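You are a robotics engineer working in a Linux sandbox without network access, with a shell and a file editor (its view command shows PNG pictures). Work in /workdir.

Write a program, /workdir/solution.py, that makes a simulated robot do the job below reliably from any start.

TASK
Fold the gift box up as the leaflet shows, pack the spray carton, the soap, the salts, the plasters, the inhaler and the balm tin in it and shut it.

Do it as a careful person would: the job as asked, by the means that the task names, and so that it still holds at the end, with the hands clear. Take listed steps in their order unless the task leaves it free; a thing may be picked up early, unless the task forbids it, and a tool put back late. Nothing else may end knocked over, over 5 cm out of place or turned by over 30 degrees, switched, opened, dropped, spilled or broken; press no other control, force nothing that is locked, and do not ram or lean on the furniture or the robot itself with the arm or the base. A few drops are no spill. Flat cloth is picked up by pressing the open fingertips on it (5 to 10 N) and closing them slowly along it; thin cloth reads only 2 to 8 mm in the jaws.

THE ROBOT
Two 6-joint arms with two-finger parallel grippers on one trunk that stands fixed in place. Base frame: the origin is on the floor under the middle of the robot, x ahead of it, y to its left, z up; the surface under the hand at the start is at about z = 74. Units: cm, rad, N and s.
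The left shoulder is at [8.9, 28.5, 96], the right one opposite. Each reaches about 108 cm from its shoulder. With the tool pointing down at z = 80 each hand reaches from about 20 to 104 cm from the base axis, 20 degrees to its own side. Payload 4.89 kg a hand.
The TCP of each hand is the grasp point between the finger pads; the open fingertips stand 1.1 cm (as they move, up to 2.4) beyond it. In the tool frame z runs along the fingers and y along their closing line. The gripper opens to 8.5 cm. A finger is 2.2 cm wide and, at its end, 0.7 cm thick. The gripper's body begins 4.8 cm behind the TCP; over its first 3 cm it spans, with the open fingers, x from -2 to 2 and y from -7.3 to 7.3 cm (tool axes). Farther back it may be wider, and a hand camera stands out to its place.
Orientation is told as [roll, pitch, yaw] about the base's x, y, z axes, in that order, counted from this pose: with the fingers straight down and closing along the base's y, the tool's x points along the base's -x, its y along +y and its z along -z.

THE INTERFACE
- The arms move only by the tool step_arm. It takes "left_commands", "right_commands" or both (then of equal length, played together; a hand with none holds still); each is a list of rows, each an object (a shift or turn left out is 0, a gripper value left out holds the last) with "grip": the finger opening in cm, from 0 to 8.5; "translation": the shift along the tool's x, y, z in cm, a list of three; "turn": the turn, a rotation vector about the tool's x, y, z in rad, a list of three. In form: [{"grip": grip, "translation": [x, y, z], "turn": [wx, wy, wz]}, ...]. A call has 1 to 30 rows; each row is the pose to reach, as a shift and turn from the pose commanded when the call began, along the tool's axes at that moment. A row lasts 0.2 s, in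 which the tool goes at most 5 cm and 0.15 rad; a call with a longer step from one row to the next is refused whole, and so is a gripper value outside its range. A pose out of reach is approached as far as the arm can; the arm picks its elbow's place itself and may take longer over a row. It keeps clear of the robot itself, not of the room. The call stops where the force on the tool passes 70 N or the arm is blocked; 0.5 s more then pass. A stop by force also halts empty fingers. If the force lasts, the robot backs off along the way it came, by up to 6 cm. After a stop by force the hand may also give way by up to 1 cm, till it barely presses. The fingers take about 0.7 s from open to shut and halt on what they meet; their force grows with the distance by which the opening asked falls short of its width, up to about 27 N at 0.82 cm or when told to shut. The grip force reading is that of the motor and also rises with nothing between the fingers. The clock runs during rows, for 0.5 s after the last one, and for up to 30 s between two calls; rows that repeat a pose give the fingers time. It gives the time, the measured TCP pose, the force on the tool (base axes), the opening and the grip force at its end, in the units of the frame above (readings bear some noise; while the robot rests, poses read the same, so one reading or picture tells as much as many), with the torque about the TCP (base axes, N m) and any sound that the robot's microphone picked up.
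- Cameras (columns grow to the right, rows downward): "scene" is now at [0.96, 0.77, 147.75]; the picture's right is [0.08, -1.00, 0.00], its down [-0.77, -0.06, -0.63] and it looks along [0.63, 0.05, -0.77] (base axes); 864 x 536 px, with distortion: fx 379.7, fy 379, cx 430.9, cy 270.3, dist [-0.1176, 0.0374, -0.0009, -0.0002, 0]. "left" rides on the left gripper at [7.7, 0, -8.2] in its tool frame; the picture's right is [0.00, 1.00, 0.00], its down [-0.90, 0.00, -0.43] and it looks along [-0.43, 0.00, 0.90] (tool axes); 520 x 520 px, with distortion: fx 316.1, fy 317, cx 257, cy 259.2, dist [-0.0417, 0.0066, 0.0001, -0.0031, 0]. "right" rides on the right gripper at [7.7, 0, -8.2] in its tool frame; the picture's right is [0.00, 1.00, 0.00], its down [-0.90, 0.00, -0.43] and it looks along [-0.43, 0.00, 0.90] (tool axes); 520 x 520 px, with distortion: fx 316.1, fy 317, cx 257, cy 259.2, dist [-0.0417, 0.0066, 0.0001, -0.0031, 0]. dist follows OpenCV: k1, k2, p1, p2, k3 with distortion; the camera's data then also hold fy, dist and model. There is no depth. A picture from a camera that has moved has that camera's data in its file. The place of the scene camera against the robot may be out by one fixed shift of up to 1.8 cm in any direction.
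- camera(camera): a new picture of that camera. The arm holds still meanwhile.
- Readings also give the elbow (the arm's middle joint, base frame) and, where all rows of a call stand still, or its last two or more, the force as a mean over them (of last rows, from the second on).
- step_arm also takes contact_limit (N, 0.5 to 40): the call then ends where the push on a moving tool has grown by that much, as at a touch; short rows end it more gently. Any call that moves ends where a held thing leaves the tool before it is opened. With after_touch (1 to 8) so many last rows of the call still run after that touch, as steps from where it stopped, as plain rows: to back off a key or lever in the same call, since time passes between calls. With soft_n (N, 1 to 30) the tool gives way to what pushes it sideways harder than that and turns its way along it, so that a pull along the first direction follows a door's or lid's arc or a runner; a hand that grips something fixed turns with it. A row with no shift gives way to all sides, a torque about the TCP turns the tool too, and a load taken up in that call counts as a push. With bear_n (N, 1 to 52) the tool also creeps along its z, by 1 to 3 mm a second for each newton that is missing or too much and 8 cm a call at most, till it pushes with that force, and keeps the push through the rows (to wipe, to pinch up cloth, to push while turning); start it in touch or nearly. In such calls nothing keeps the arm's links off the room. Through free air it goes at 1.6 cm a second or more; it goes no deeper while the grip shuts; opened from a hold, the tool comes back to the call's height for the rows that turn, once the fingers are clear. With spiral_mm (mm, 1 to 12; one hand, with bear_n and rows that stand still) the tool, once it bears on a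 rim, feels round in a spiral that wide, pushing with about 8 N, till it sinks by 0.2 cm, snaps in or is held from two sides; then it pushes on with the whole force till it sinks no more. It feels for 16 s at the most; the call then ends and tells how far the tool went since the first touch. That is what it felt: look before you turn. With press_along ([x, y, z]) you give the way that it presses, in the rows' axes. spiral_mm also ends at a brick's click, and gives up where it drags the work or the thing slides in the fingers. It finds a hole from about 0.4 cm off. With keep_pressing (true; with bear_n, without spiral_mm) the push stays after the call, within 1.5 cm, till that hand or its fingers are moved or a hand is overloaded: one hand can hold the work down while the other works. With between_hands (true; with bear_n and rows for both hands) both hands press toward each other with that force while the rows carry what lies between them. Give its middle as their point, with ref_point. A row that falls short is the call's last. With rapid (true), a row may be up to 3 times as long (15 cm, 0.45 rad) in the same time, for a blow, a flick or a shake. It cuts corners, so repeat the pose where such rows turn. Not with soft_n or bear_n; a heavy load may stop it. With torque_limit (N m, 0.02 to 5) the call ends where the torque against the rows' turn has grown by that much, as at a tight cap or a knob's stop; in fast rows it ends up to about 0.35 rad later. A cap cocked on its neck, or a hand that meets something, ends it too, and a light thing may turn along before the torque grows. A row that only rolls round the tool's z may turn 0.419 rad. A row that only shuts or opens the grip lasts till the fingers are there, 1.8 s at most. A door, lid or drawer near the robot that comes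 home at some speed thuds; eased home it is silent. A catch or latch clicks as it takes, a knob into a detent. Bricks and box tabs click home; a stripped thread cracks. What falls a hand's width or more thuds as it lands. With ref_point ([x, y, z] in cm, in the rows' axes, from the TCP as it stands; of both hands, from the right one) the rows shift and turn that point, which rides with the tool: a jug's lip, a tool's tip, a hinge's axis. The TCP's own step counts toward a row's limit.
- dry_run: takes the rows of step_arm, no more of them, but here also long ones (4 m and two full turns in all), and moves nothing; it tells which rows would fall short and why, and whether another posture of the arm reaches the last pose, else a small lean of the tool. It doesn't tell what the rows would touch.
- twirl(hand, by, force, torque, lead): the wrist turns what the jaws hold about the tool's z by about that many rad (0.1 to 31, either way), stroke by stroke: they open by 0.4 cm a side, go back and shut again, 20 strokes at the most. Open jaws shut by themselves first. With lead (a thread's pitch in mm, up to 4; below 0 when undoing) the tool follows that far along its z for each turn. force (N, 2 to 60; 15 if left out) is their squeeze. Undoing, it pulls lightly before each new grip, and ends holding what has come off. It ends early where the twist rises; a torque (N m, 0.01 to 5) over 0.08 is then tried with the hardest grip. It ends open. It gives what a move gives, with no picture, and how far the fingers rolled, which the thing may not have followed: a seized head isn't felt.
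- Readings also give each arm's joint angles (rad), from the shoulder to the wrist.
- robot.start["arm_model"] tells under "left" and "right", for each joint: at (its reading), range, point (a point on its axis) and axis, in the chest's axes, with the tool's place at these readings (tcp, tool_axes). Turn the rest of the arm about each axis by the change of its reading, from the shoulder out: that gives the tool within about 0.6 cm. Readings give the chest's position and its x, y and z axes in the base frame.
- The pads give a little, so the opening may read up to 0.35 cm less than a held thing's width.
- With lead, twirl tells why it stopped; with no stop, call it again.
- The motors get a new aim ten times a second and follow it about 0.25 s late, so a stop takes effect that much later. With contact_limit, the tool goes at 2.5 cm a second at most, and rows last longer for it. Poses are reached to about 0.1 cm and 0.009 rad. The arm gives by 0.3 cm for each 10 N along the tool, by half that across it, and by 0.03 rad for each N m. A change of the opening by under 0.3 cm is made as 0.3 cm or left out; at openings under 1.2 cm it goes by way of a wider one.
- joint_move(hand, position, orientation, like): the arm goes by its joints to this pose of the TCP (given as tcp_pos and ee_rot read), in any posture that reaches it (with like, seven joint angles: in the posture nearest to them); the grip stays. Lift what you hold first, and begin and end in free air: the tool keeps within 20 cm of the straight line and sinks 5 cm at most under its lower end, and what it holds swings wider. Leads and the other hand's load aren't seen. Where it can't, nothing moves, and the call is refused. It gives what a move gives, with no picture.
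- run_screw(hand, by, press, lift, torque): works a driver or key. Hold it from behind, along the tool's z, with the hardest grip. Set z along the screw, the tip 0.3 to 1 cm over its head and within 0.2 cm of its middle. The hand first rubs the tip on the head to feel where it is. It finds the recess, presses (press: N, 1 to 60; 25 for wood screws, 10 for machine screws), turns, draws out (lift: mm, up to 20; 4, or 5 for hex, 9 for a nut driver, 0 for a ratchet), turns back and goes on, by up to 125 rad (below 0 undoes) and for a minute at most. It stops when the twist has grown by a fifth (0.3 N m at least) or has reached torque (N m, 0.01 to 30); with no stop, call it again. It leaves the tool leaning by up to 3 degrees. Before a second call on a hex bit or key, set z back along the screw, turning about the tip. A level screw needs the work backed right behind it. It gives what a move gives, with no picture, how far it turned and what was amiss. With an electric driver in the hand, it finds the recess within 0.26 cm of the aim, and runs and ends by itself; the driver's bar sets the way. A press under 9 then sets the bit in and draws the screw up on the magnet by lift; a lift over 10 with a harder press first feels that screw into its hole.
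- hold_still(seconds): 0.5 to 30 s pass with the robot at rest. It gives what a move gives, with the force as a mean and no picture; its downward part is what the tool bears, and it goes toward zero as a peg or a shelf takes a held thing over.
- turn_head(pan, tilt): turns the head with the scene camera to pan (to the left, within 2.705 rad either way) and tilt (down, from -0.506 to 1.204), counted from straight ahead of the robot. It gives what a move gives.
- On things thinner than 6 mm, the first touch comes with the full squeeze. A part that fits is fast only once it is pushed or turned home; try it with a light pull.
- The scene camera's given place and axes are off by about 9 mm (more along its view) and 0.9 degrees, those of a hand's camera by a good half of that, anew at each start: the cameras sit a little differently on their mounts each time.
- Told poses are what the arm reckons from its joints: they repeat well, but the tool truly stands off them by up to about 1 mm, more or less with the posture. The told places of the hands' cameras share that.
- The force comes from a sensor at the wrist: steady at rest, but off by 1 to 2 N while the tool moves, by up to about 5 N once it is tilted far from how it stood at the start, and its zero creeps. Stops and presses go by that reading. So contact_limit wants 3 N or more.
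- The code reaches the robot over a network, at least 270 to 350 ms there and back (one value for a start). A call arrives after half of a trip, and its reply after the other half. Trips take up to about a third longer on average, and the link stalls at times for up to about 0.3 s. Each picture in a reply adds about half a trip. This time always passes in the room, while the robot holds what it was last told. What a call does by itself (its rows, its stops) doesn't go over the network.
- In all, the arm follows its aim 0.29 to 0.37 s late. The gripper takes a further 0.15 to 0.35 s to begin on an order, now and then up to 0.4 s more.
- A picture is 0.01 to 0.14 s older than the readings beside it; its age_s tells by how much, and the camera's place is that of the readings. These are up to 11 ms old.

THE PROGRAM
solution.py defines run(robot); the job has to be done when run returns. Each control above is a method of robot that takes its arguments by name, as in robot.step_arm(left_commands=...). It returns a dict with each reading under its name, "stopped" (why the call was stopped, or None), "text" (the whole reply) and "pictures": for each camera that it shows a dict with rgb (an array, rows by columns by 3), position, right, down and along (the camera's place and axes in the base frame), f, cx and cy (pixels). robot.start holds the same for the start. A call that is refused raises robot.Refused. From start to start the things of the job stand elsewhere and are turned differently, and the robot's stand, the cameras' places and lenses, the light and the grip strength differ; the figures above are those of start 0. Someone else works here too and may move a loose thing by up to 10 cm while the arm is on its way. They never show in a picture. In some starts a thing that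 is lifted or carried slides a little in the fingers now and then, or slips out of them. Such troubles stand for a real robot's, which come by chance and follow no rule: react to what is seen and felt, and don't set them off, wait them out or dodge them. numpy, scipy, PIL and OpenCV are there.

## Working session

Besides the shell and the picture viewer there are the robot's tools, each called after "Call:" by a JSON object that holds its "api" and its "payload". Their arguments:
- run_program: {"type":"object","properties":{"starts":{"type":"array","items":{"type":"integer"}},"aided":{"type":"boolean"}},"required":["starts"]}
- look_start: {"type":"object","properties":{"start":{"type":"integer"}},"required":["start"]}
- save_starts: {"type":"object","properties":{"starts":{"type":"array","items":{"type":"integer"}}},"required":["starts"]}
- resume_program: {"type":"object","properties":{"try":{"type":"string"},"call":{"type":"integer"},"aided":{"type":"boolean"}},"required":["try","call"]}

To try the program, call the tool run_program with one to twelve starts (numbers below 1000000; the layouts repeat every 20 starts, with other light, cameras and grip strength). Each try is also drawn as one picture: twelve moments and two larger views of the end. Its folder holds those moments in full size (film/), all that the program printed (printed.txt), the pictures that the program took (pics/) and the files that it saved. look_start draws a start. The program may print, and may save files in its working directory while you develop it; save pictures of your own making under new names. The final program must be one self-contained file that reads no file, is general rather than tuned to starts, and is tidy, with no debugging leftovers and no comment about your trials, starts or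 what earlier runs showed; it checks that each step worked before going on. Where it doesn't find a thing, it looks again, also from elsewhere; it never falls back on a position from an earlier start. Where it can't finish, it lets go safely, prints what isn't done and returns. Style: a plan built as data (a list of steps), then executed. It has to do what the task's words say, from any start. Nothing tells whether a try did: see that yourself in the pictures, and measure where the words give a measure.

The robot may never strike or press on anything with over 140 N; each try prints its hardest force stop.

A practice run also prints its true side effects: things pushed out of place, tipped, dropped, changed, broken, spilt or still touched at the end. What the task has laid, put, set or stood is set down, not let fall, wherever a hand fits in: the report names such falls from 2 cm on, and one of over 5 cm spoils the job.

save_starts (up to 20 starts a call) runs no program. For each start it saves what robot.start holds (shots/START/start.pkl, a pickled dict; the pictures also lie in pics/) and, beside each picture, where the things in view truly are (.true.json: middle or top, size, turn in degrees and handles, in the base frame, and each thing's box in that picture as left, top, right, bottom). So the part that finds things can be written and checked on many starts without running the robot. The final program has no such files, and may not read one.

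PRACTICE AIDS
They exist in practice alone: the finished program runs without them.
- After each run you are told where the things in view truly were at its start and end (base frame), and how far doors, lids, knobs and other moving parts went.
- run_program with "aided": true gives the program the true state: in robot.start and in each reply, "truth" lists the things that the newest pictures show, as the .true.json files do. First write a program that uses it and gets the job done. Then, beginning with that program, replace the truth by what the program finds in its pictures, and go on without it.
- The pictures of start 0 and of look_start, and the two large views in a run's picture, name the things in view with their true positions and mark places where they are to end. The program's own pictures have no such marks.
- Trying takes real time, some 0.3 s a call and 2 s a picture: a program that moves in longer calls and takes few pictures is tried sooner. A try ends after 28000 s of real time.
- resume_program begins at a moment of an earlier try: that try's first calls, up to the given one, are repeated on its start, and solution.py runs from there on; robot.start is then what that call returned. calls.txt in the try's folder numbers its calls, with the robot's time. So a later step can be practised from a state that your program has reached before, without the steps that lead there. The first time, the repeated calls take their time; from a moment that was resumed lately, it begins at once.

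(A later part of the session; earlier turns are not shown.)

Call:
{"api": "run_program", "payload": {"starts": [108,209,310,412,513,616,717]}}

```text
start 108: the program ran to its end; ended at 1054 s after 427 calls; force stops 0; side effects: none; picture: runs/088_start108/film.png
truly, at the start (base frame, cm): gift box middle [57.0, 8.5, 74.1], turned 163.0 degrees; spray carton middle [60.6, 39.7, 75.6], turned 19.0 degrees; gift box inside top [57.0, 8.3, 74.3], turned 163.0 degrees; soap middle [48.0, 35.2, 75.0], turned -164.0 degrees; salts middle [60.9, -30.3, 75.1], turned 82.0 degrees; plasters middle [73.4, -21.9, 74.8], turned -114.0 degrees; inhaler middle [83.6, -34.1, 75.1], turned 72.0 degrees; balm tin middle [70.6, 30.1, 74.9], turned -65.0 degrees; purple sample bottle middle [61.6, -49.0, 77.5], turned -78.0 degrees; gift box left lid wing middle [62.2, -12.8, 74.1], turned to 0.0 degrees (shut 90.0, open 0.0); gift box lid flap middle [49.2, -17.6, 74.1], turned to 0.0 degrees (shut 90.0, open 0.0); yellow sample bottle middle [50.6, -50.0, 77.5], turned -105.0 degrees; gift box lid middle [51.7, -9.4, 74.1], turned to -0.0 degrees (shut 90.0, open 0.0); gift box left back ear middle [65.9, -4.1, 74.1], turned to 0.0 degrees (shut 90.0, open 0.0); gift box inner wall middle [61.3, 22.8, 74.1], turned to -0.0 degrees (shut 90.0, open 0.0); green sample bottle middle [67.6, -58.0, 77.5], turned -96.0 degrees
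truly, at the end (base frame, cm): gift box middle [58.1, 8.5, 74.1], turned 164.0 degrees; gift box inside top [58.0, 8.4, 74.3], turned 164.0 degrees; wooden tray middle [60.0, 61.8, 75.5], turned -90.0 degrees; yellow sample bottle middle [50.6, -50.0, 77.5], turned -105.0 degrees; purple sample bottle middle [61.6, -49.0, 77.5], turned -78.0 degrees; gift box wall top middle [60.0, 15.1, 79.0], turned to 81.1 degrees (shut 90.0, open 0.0); gift box back wall middle [56.0, 1.6, 76.6], turned to 87.6 degrees (shut 90.0, open 0.0); gift box front wall middle [60.1, 15.4, 76.6], turned to 89.5 degrees (shut 90.0, open 0.0); gift box inner wall middle [59.9, 14.7, 76.7], turned to 98.0 degrees (shut 90.0, open 0.0); gift box lid flap middle [59.8, 14.3, 76.3], turned to 84.4 degrees (shut 90.0, open 0.0); gift box right back ear middle [49.5, 4.0, 76.6], turned to 89.7 degrees (shut 90.0, open 0.0); gift box right side middle [48.8, 11.3, 76.6], turned to 89.7 degrees (shut 90.0, open 0.0); gift box right lid wing middle [49.4, 10.6, 76.8], turned to 99.1 degrees (shut 90.0, open 0.0); red sample bottle middle [55.6, -57.0, 77.5], turned -87.0 degrees; gift box lid middle [57.9, 7.9, 78.6], turned to 95.2 degrees (shut 90.0, open 0.0); gift box left lid wing middle [66.5, 5.5, 76.8], turned to 99.4 degrees (shut 90.0, open 0.0)
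truly, parts that move: gift box left lid wing turns from 90 (shut) to 0 (open) degrees: 0 at the start, 0 to 171.6 on the way, 99.4 at the end; gift box lid flap turns from 90 (shut) to 0 (open) degrees: 0 at the start, 0 to 98.6 on the way, 84.4 at the end; gift box lid turns from 90 (shut) to 0 (open) degrees: -0 at the start, -0.2 to 95.2 on the way, 95.2 at the end; gift box left back ear turns from 90 (shut) to 0 (open) degrees: 0 at the start, -23.8 to 145.9 on the way, 89.7 at the end; gift box inner wall turns from 90 (shut) to 0 (open) degrees: -0 at the start, -0.1 to 109.6 on the way, 98 at the end; gift box front wall turns from 90 (shut) to 0 (open) degrees: -0 at the start, -0 to 90.8 on the way, 89.5 at the end; gift box wall top turns from 90 (shut) to 0 (open) degrees: -0 at the start, -0.4 to 97.7 on the way, 81.1 at the end; gift box left front ear turns from 90 (shut) to 0 (open) degrees: -0 at the start, -23.8 to 146.8 on the way, 89.6 at the end

start 209: the program ran to its end; ended at 1137 s after 472 calls; force stops 0; side effects: none; picture: runs/088_start209/film.png
truly, at the start (base frame, cm): gift box middle [57.7, -1.6, 74.1], turned 171.0 degrees; spray carton middle [40.5, 9.9, 75.6], turned -101.0 degrees; gift box inside top [57.7, -1.8, 74.3], turned 171.0 degrees; soap middle [49.4, 23.3, 75.0], turned -1.0 degrees; salts middle [44.1, -37.8, 75.1], turned 98.0 degrees; plasters middle [52.6, -41.3, 74.8], turned -168.0 degrees; inhaler middle [68.9, -32.2, 75.1], turned -63.0 degrees; balm tin middle [62.9, 21.3, 74.9], turned 178.0 degrees; gift box inner wall middle [60.2, 13.2, 74.1], turned to -0.0 degrees (shut 90.0, open 0.0); gift box wall top middle [59.7, 10.6, 74.1], turned to -0.0 degrees (shut 90.0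, open 0.0); gift box front wall middle [59.3, 7.9, 74.1], turned to -0.0 degrees (shut 90.0, open 0.0); gift box left front ear middle [71.2, 6.1, 74.1], turned to -0.0 degrees (shut 90.0, open 0.0); gift box right front ear middle [47.4, 10.0, 74.1], turned to -0.0 degrees (shut 90.0, open 0.0); box leaflet middle [83.4, 2.1, 87.3], turned -90.0 degrees; gift box left lid wing middle [65.5, -22.1, 74.1], turned to 0.0 degrees (shut 90.0, open 0.0); gift box left side middle [69.6, -3.6, 74.1], turned to 0.0 degrees (shut 90.0, open 0.0)
truly, at the end (base frame, cm): gift box middle [56.6, -2.7, 74.1], turned 171.0 degrees; gift box inside top [56.6, -2.9, 74.3], turned 171.0 degrees; purple sample bottle middle [56.6, -54.0, 77.5], turned -78.0 degrees; yellow sample bottle middle [45.6, -55.0, 77.5], turned -105.0 degrees; red sample bottle middle [50.6, -62.0, 77.5], turned -87.0 degrees; gift box wall top middle [57.7, 4.1, 79.0], turned to 81.1 degrees (shut 90.0, open 0.0); gift box back wall middle [55.4, -9.9, 76.6], turned to 87.6 degrees (shut 90.0, open 0.0); wooden tray middle [55.0, 56.8, 75.5], turned -90.0 degrees; gift box front wall middle [57.7, 4.4, 76.6], turned to 89.5 degrees (shut 90.0, open 0.0); gift box inner wall middle [57.6, 3.7, 76.7], turned to 98.1 degrees (shut 90.0, open 0.0); green sample bottle middle [62.6, -63.0, 77.5], turned -96.0 degrees; gift box lid flap middle [57.5, 3.3, 76.3], turned to 84.3 degrees (shut 90.0, open 0.0); gift box lid middle [56.5, -3.4, 78.6], turned to 95.2 degrees (shut 90.0, open 0.0); gift box right side middle [47.0, -1.2, 76.6], turned to 89.7 degrees (shut 90.0, open 0.0); blue sample bottle middle [44.6, -69.0, 77.5], turned -69.0 degrees; gift box right lid wing middle [47.7, -1.8, 76.8], turned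 to 98.6 degrees (shut 90.0, open 0.0)
truly, parts that move: gift box inner wall turns from 90 (shut) to 0 (open) degrees: -0 at the start, -0.1 to 110.2 on the way, 98.1 at the end; gift box wall top turns from 90 (shut) to 0 (open) degrees: -0 at the start, -0.4 to 98.2 on the way, 81.1 at the end; gift box front wall turns from 90 (shut) to 0 (open) degrees: -0 at the start, -0 to 91.4 on the way, 89.5 at the end; gift box left front ear turns from 90 (shut) to 0 (open) degrees: -0 at the start, -21.4 to 143.8 on the way, 89.6 at the end; gift box right front ear turns from 90 (shut) to 0 (open) degrees: -0 at the start, -17.3 to 143.4 on the way, 89.6 at the end; gift box left lid wing turns from 90 (shut) to 0 (open) degrees: 0 at the start, 0 to 171.6 on the way, 99.4 at the end; gift box left side turns from 90 (shut) to 0 (open) degrees: 0 at the start, 0 to 143.7 on the way, 88.8 at the end; gift box lid turns from 90 (shut) to 0 (open) degrees: -0 at the start, -0.2 to 95.2 on the way, 95.2 at the end
pack the plasters: the fingers have not closed on the middle of the plasters
pack the inhaler: it has slipped out of the fingers

start 310: the program ran to its end; ended at 1096 s after 437 calls; force stops 0; side effects: none; picture: runs/088_start310/film.png
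truly, at the start (base frame, cm): gift box middle [65.1, -3.1, 74.1], turned 160.0 degrees; spray carton middle [54.6, 18.3, 75.6], turned 144.0 degrees; gift box inside top [65.1, -3.2, 74.3], turned 160.0 degrees; soap middle [81.3, 21.3, 75.0], turned -155.0 degrees; salts middle [76.0, -47.1, 75.1], turned -135.0 degrees; plasters middle [58.1, -36.8, 74.8], turned 178.0 degrees; inhaler middle [68.7, -44.5, 75.1], turned 74.0 degrees; balm tin middle [70.0, 29.9, 74.9], turned -25.0 degrees; gift box lid flap middle [55.6, -28.6, 74.1], turned to 0.0 degrees (shut 90.0, open 0.0); gift box left lid wing middle [68.8, -24.6, 74.1], turned to 0.0 degrees (shut 90.0, open 0.0); gift box lid middle [58.6, -20.5, 74.1], turned to 0.0 degrees (shut 90.0, open 0.0); purple sample bottle middle [66.6, -59.0, 77.5], turned -78.0 degrees; yellow sample bottle middle [55.6, -60.0, 77.5], turned -105.0 degrees; gift box right front ear middle [57.2, 10.3, 74.1], turned to -0.0 degrees (shut 90.0, open 0.0); gift box right side middle [53.8, 1.2, 74.1], turned to 0.0 degrees (shut 90.0, open 0.0); gift box right lid wing middle [48.2, -16.9, 74.1], turned to 0.0 degrees (shut 90.0, open 0.0)
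truly, at the end (base frame, cm): gift box middle [64.1, -3.2, 74.1], turned 160.0 degrees; gift box inside top [64.1, -3.4, 74.3], turned 160.0 degrees; yellow sample bottle middle [55.6, -60.0, 77.5], turned -105.0 degrees; purple sample bottle middle [66.6, -59.0, 77.5], turned -78.0 degrees; wooden tray middle [65.0, 51.8, 75.5], turned -90.0 degrees; gift box wall top middle [66.5, 3.2, 79.0], turned to 80.9 degrees (shut 90.0, open 0.0); gift box back wall middle [61.7, -10.0, 76.6], turned to 87.6 degrees (shut 90.0, open 0.0); gift box front wall middle [66.6, 3.5, 76.6], turned to 89.5 degrees (shut 90.0, open 0.0); gift box inner wall middle [66.4, 2.9, 76.7], turned to 98.2 degrees (shut 90.0, open 0.0); gift box lid flap middle [66.2, 2.5, 76.3], turned to 84.3 degrees (shut 90.0, open 0.0); red sample bottle middle [60.6, -67.0, 77.5], turned -87.0 degrees; gift box right back ear middle [55.3, -7.2, 76.6], turned to 89.7 degrees (shut 90.0, open 0.0); gift box right side middle [55.1, 0.1, 76.6], turned to 89.7 degrees (shut 90.0, open 0.0); gift box right lid wing middle [55.6, -0.6, 76.8], turned to 100.0 degrees (shut 90.0, open 0.0); box leaflet middle [90.7, -21.9, 87.3], turned -91.0 degrees; gift box lid middle [63.9, -3.9, 78.6], turned to 95.2 degrees (shut 90.0, open 0.0)
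truly, parts that move: gift box lid flap turns from 90 (shut) to 0 (open) degrees: 0 at the start, 0 to 100 on the way, 84.3 at the end; gift box left lid wing turns from 90 (shut) to 0 (open) degrees: 0 at the start, 0 to 171.1 on the way, 99.5 at the end; gift box lid turns from 90 (shut) to 0 (open) degrees: 0 at the start, -0.2 to 95.2 on the way, 95.2 at the end; gift box right front ear turns from 90 (shut) to 0 (open) degrees: -0 at the start, -21.2 to 142.3 on the way, 89.6 at the end; gift box right side turns from 90 (shut) to 0 (open) degrees: 0 at the start, 0 to 143.7 on the way, 89.7 at the end; gift box right lid wing turns from 90 (shut) to 0 (open) degrees: 0 at the start, 0 to 171.9 on the way, 100 at the end; gift box front wall turns from 90 (shut) to 0 (open) degrees: -0 at the start, -0 to 91.4 on the way, 89.5 at the end; gift box wall top turns from 90 (shut) to 0 (open) degrees: -0 at the start, -0.4 to 98.3 on the way, 80.9 at the end

start 412: the program ran to its end; ended at 1089 s after 449 calls; force stops 0; side effects: none; picture: runs/088_start412/film.png
truly, at the start (base frame, cm): gift box middle [56.9, 8.3, 74.1], turned -173.0 degrees; spray carton middle [46.9, 38.0, 75.6], turned 54.0 degrees; gift box inside top [57.0, 8.1, 74.3], turned -173.0 degrees; soap middle [76.5, 34.7, 75.0], turned 174.0 degrees; salts middle [42.3, -12.4, 75.1], turned 100.0 degrees; plasters middle [57.3, -29.3, 74.8], turned 3.0 degrees; inhaler middle [69.9, -29.7, 75.1], turned -111.0 degrees; balm tin middle [58.9, 34.0, 74.9], turned 100.0 degrees; gift box lid flap middle [60.2, -18.7, 74.1], turned to 0.0 degrees (shut 90.0, open 0.0); gift box lid middle [59.1, -10.2, 74.1], turned to -0.0 degrees (shut 90.0, open 0.0);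 gift box right lid wing middle [48.2, -11.8, 74.1], turned to 0.0 degrees (shut 90.0, open 0.0); gift box left lid wing middle [70.1, -9.2, 74.1], turned to 0.0 degrees (shut 90.0, open 0.0); gift box back wall middle [58.1, -1.2, 74.1], turned to -0.0 degrees (shut 90.0, open 0.0); gift box right back ear middle [46.1, -2.6, 74.1], turned to 0.0 degrees (shut 90.0, open 0.0); gift box left back ear middle [70.0, 0.3, 74.1], turned to 0.0 degrees (shut 90.0, open 0.0); gift box left front ear middle [67.7, 19.4, 74.1], turned to -0.0 degrees (shut 90.0, open 0.0)
truly, at the end (base frame, cm): gift box middle [57.6, 8.3, 74.1], turned -173.0 degrees; gift box inside top [57.6, 8.2, 74.3], turned -173.0 degrees; yellow sample bottle middle [50.6, -50.0, 77.5], turned -105.0 degrees; wooden tray middle [60.0, 61.8, 75.5], turned -90.0 degrees; purple sample bottle middle [61.6, -49.0, 77.5], turned -78.0 degrees; gift box wall top middle [56.7, 15.1, 79.0], turned to 81.0 degrees (shut 90.0, open 0.0); gift box front wall middle [56.7, 15.5, 76.6], turned to 89.5 degrees (shut 90.0, open 0.0); gift box inner wall middle [56.8, 14.7, 76.7], turned to 98.1 degrees (shut 90.0, open 0.0); gift box back wall middle [58.5, 1.1, 76.6], turned to 87.6 degrees (shut 90.0, open 0.0); gift box lid flap middle [56.8, 14.3, 76.3], turned to 84.5 degrees (shut 90.0, open 0.0); red sample bottle middle [55.6, -57.0, 77.5], turned -87.0 degrees; gift box right lid wing middle [48.8, 6.7, 76.8], turned to 98.8 degrees (shut 90.0, open 0.0); gift box lid middle [57.7, 7.6, 78.6], turned to 95.2 degrees (shut 90.0, open 0.0); gift box right side middle [48.0, 7.1, 76.6], turned to 89.7 degrees (shut 90.0, open 0.0); green sample bottle middle [67.6, -58.0, 77.5], turned -96.0 degrees;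 gift box left side middle [67.2, 9.5, 76.6], turned to 89.7 degrees (shut 90.0, open 0.0)
truly, parts that move: gift box lid flap turns from 90 (shut) to 0 (open) degrees: 0 at the start, 0 to 100.2 on the way, 84.5 at the end; gift box lid turns from 90 (shut) to 0 (open) degrees: -0 at the start, -0.2 to 95.2 on the way, 95.2 at the end; gift box right lid wing turns from 90 (shut) to 0 (open) degrees: 0 at the start, 0 to 170 on the way, 98.8 at the end; gift box left lid wing turns from 90 (shut) to 0 (open) degrees: 0 at the start, 0 to 170.8 on the way, 99.2 at the end; gift box back wall turns from 90 (shut) to 0 (open) degrees: -0 at the start, -0 to 88.8 on the way, 87.6 at the end; gift box right back ear turns from 90 (shut) to 0 (open) degrees: 0 at the start, -24.1 to 144 on the way, 89.8 at the end; gift box left back ear turns from 90 (shut) to 0 (open) degrees: 0 at the start, -13.5 to 146.2 on the way, 86.2 at the end; gift box left front ear turns from 90 (shut) to 0 (open) degrees: -0 at the start, -13.6 to 146.8 on the way, 89.6 at the end
pack the soap: it has slipped out of the fingers

start 513: the program ran to its end; ended at 1097 s after 446 calls; force stops 0; side effects: none; picture: runs/088_start513/film.png
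truly, at the start (base frame, cm): gift box middle [59.9, -2.7, 74.1], turned 15.0 degrees; spray carton middle [73.8, 37.6, 75.6], turned 119.0 degrees; gift box inside top [59.9, -2.6, 74.3], turned 15.0 degrees; soap middle [85.3, 33.6, 75.0], turned 48.0 degrees; salts middle [61.2, -31.4, 75.1], turned -95.0 degrees; plasters middle [81.9, -28.3, 74.8], turned 45.0 degrees; inhaler middle [49.6, -31.0, 75.1], turned -116.0 degrees; balm tin middle [61.2, 32.1, 74.9], turned -145.0 degrees; gift box inner wall middle [63.9, -17.2, 74.1], turned to 0.0 degrees (shut 90.0, open 0.0); gift box lid flap middle [52.7, 23.5, 74.1], turned to 0.0 degrees (shut 90.0, open 0.0); gift box wall top middle [63.2, -14.6, 74.1], turned to -0.0 degrees (shut 90.0, open 0.0); gift box lid middle [55.0, 15.2, 74.1], turned to 0.0 degrees (shut 90.0, open 0.0); gift box right lid wing middle [65.5, 18.4, 74.1], turned to 0.0 degrees (shut 90.0, open 0.0); gift box front wall middle [62.5, -12.0, 74.1], turned to -0.0 degrees (shut 90.0, open 0.0); purple sample bottle middle [61.6, -49.0, 77.5], turned -78.0 degrees; gift box right front ear middle [74.1, -8.9, 74.1], turned to -0.0 degrees (shut 90.0, open 0.0)
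truly, at the end (base frame, cm): gift box middle [60.9, -3.0, 74.1], turned 14.0 degrees; spray carton middle [55.2, -2.7, 75.9], turned -76.0 degrees; gift box inside top [60.9, -2.8, 74.3], turned 14.0 degrees; soap middle [62.5, -0.1, 75.3], turned 104.0 degrees; salts middle [66.9, -0.3, 75.4], turned -76.0 degrees; plasters middle [58.7, -0.9, 75.1], turned 104.0 degrees; inhaler middle [59.1, -7.4, 75.4], turned 14.0 degrees; balm tin middle [66.0, -4.9, 75.2], turned 29.0 degrees; yellow sample bottle middle [50.6, -50.0, 77.5], turned -105.0 degrees; purple sample bottle middle [61.6, -49.0, 77.5], turned -78.0 degrees; red sample bottle middle [55.6, -57.0, 77.5], turned -87.0 degrees; green sample bottle middle [67.6, -58.0, 77.5], turned -96.0 degrees; gift box wall top middle [62.6, -9.6, 79.0], turned to 81.1 degrees (shut 90.0, open 0.0); gift box back wall middle [59.1, 4.1, 76.6], turned to 87.8 degrees (shut 90.0, open 0.0); blue sample bottle middle [49.6, -64.0, 77.5], turned -69.0 degrees; gift box right back ear middle [66.0, 5.4, 76.6], turned to 89.4 degrees (shut 90.0, open 0.0)
truly, parts that move: gift box inner wall turns from 90 (shut) to 0 (open) degrees: 0 at the start, -0.1 to 109.6 on the way, 97.9 at the end; gift box lid flap turns from 90 (shut) to 0 (open) degrees: 0 at the start, 0 to 100.2 on the way, 84.7 at the end; gift box wall top turns from 90 (shut) to 0 (open) degrees: -0 at the start, -0.4 to 97.9 on the way, 81.1 at the end; gift box lid turns from 90 (shut) to 0 (open) degrees: 0 at the start, -0.2 to 95 on the way, 95 at the end; gift box right lid wing turns from 90 (shut) to 0 (open) degrees: 0 at the start, 0 to 171.9 on the way, 99.6 at the end; gift box front wall turns from 90 (shut) to 0 (open) degrees: -0 at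 the start, -0 to 91.8 on the way, 89.5 at the end; gift box right front ear turns from 90 (shut) to 0 (open) degrees: -0 at the start, -20.7 to 142.7 on the way, 89.6 at the end; gift box left lid wing turns from 90 (shut) to 0 (open) degrees: 0 at the start, 0 to 169.9 on the way, 99.1 at the end
pack the balm tin: the fingers have not closed on the middle of the balm tin

start 616: the program ran to its end; ended at 1032 s after 417 calls; force stops 0; side effects: none; picture: runs/088_start616/film.png
truly, at the start (base frame, cm): gift box middle [46.2, -3.2, 74.1], turned -165.0 degrees; spray carton middle [46.3, 24.4, 75.6], turned -154.0 degrees; gift box inside top [46.2, -3.3, 74.3], turned -165.0 degrees; soap middle [58.6, 16.6, 75.0], turned 1.0 degrees; salts middle [47.9, -42.4, 75.1], turned -68.0 degrees; plasters middle [56.1, -44.9, 74.8], turned -132.0 degrees; inhaler middle [72.4, -41.8, 75.1], turned 47.0 degrees; balm tin middle [55.4, 30.4, 74.9], turned -158.0 degrees; purple sample bottle middle [51.6, -54.0, 77.5], turned -78.0 degrees; gift box left front ear middle [55.4, 9.3, 74.1], turned to -0.0 degrees (shut 90.0, open 0.0); green sample bottle middle [57.6, -63.0, 77.5], turned -96.0 degrees; gift box inner wall middle [42.4, 11.3, 74.1], turned to 0.0 degrees (shut 90.0, open 0.0); gift box wall top middle [43.1, 8.7, 74.1], turned to -0.0 degrees (shut 90.0, open 0.0); gift box lid flap middle [53.1, -29.5, 74.1], turned to 0.0 degrees (shut 90.0, open 0.0); gift box front wall middle [43.8, 6.1, 74.1], turned to -0.0 degrees (shut 90.0, open 0.0); yellow sample bottle middle [40.6, -55.0, 77.5], turned -105.0 degrees
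truly, at the end (base frame, cm): gift box middle [46.9, -3.3, 74.1], turned -165.0 degrees; gift box inside top [46.9, -3.4, 74.3], turned -165.0 degrees; yellow sample bottle middle [40.6, -55.0, 77.5], turned -105.0 degrees; purple sample bottle middle [51.6, -54.0, 77.5], turned -78.0 degrees; red sample bottle middle [45.6, -62.0, 77.5], turned -87.0 degrees; gift box wall top middle [45.1, 3.4, 79.0], turned to 81.5 degrees (shut 90.0, open 0.0); gift box right back ear middle [41.9, -11.7, 76.6], turned to 89.7 degrees (shut 90.0, open 0.0); gift box front wall middle [45.0, 3.7, 76.6], turned to 89.5 degrees (shut 90.0, open 0.0); gift box inner wall middle [45.2, 3.0, 76.7], turned to 97.7 degrees (shut 90.0, open 0.0); gift box back wall middle [48.7, -10.3, 76.6], turned to 87.6 degrees (shut 90.0, open 0.0); gift box lid flap middle [45.3, 2.6, 76.3], turned to 84.3 degrees (shut 90.0, open 0.0); gift box right front ear middle [38.6, 1.6, 76.6], turned to 89.6 degrees (shut 90.0, open 0.0); wooden tray middle [50.0, 56.8, 75.5], turned -90.0 degrees; green sample bottle middle [57.6, -63.0, 77.5], turned -96.0 degrees; gift box right lid wing middle [38.4, -6.0, 76.8], turned to 99.1 degrees (shut 90.0, open 0.0); blue sample bottle middle [39.6, -69.0, 77.5], turned -69.0 degrees
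truly, parts that move: gift box left front ear turns from 90 (shut) to 0 (open) degrees: -0 at the start, -19.3 to 142 on the way, 89.6 at the end; gift box inner wall turns from 90 (shut) to 0 (open) degrees: 0 at the start, -0.1 to 109.4 on the way, 97.7 at the end; gift box wall top turns from 90 (shut) to 0 (open) degrees: -0 at the start, -0.4 to 97.7 on the way, 81.5 at the end; gift box lid flap turns from 90 (shut) to 0 (open) degrees: 0 at the start, 0 to 100.3 on the way, 84.3 at the end; gift box front wall turns from 90 (shut) to 0 (open) degrees: -0 at the start, -0 to 91.1 on the way, 89.5 at the end; gift box lid turns from 90 (shut) to 0 (open) degrees: 0 at the start, -0.2 to 95.2 on the way, 95.2 at the end; gift box right lid wing turns from 90 (shut) to 0 (open) degrees: 0 at the start, 0 to 170.3 on the way, 99.1 at the end; gift box right front ear turns from 90 (shut) to 0 (open) degrees: -0 at the start, -21.4 to 146.5 on the way, 89.6 at the end

start 717: the program ran to its end; ended at 1080 s after 452 calls; force stops 0; side effects: none; picture: runs/088_start717/film.png
truly, at the start (base frame, cm): gift box middle [54.7, -16.0, 74.1], turned -157.0 degrees; spray carton middle [43.6, 5.3, 75.6], turned -65.0 degrees; gift box inside top [54.8, -16.1, 74.3], turned -157.0 degrees; soap middle [47.0, 18.3, 75.0], turned -67.0 degrees; salts middle [63.9, -52.8, 75.1], turned 130.0 degrees; plasters middle [73.2, -48.0, 74.8], turned -129.0 degrees; inhaler middle [44.7, -52.5, 75.1], turned 139.0 degrees; balm tin middle [75.5, 22.5, 74.9], turned -76.0 degrees; gift box right lid wing middle [52.1, -37.7, 74.1], turned to 0.0 degrees (shut 90.0, open 0.0); gift box left front ear middle [61.9, -2.3, 74.1], turned to -0.0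 degrees (shut 90.0, open 0.0); gift box right back ear middle [47.4, -29.5, 74.1], turned to 0.0 degrees (shut 90.0, open 0.0); gift box inner wall middle [48.7, -2.2, 74.1], turned to -0.0 degrees (shut 90.0, open 0.0); gift box wall top middle [49.8, -4.7, 74.1], turned to -0.0 degrees (shut 90.0, open 0.0); yellow sample bottle middle [50.6, -65.0, 77.5], turned -105.0 degrees; gift box lid middle [62.1, -33.1, 74.1], turned to -0.0 degrees (shut 90.0, open 0.0); gift box left side middle [65.8, -11.2, 74.1], turned to 0.0 degrees (shut 90.0, open 0.0)
truly, at the end (base frame, cm): gift box middle [55.2, -16.1, 74.1], turned -156.0 degrees; gift box inside top [55.3, -16.3, 74.3], turned -156.0 degrees; yellow sample bottle middle [50.6, -65.0, 77.5], turned -105.0 degrees; purple sample bottle middle [61.6, -64.0, 77.5], turned -78.0 degrees; red sample bottle middle [55.6, -72.0, 77.5], turned -87.0 degrees; gift box right back ear middle [51.5, -25.2, 76.6], turned to 89.7 degrees (shut 90.0, open 0.0); gift box wall top middle [52.4, -9.9, 79.0], turned to 80.8 degrees (shut 90.0, open 0.0); gift box front wall middle [52.3, -9.6, 76.6], turned to 89.5 degrees (shut 90.0, open 0.0); gift box inner wall middle [52.6, -10.2, 76.7], turned to 98.2 degrees (shut 90.0, open 0.0); blue sample bottle middle [49.6, -79.0, 77.5], turned -69.0 degrees; gift box lid flap middle [52.8, -10.6, 76.3], turned to 84.4 degrees (shut 90.0, open 0.0); gift box back wall middle [58.1, -22.8, 76.6], turned to 87.6 degrees (shut 90.0, open 0.0); green sample bottle middle [67.6, -73.0, 77.5], turned -96.0 degrees; gift box right lid wing middle [47.2, -20.2, 76.8], turned to 99.7 degrees (shut 90.0, open 0.0); gift box right side middle [46.3, -20.0, 76.6], turned to 89.7 degrees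 (shut 90.0, open 0.0); gift box lid middle [55.5, -16.8, 78.6], turned to 95.2 degrees (shut 90.0, open 0.0)
truly, parts that move: gift box right lid wing turns from 90 (shut) to 0 (open) degrees: 0 at the start, 0 to 171.6 on the way, 99.7 at the end; gift box left front ear turns from 90 (shut) to 0 (open) degrees: -0 at the start, -25.6 to 142.9 on the way, 89.6 at the end; gift box right back ear turns from 90 (shut) to 0 (open) degrees: 0 at the start, -24.9 to 148.9 on the way, 89.7 at the end; gift box inner wall turns from 90 (shut) to 0 (open) degrees: -0 at the start, -0.2 to 110.1 on the way, 98.2 at the end; gift box wall top turns from 90 (shut) to 0 (open) degrees: -0 at the start, -0.5 to 97.7 on the way, 80.8 at the end; gift box lid turns from 90 (shut) to 0 (open) degrees: -0 at the start, -0.2 to 95.3 on the way, 95.2 at the end; gift box left side turns from 90 (shut) to 0 (open) degrees: 0 at the start, 0 to 145.3 on the way, 88.7 at the end; gift box front wall turns from 90 (shut) to 0 (open) degrees: -0 at the start, -0 to 90.7 on the way, 89.5 at the end
pack the plasters: it has slipped out of the fingers
```

```bash
cd /workdir/dev && cat > t_end.py <<'EOF'
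import sys,glob,cv2,numpy as np
cells=[]
for d in sorted(glob.glob('/workdir/runs/%s_*'%sys.argv[1]),key=lambda d:int(d.split('start')[-1])):
    fs=sorted(glob.glob(d+'/pics/*.png'),key=lambda f:int(f.split('/')[-1].split('_')[0]))
    a,b=[cv2.resize(cv2.imread(f),(300,300),interpolation=cv2.INTER_AREA) for f in fs[-2:]]
    cv2.putText(a,d.split('start')[-1],(4,18),0,0.6,(255,255,255),2); cells.append(np.vstack([a,b]))
while len(cells)%4: cells.append(np.zeros_like(cells[0]))
cv2.imwrite('/tmp/a.png',np.vstack([np.hstack(cells[i:i+4]) for i in range(0,len(cells),4)]))
EOF
python3 t_end.py 088; cat ../runs/088_start209/printed.txt | tail -5 | cut -c1-200
```

```text
pack the plasters: the fingers have not closed on the middle of the plasters
pack the inhaler: it has slipped out of the fingers
```

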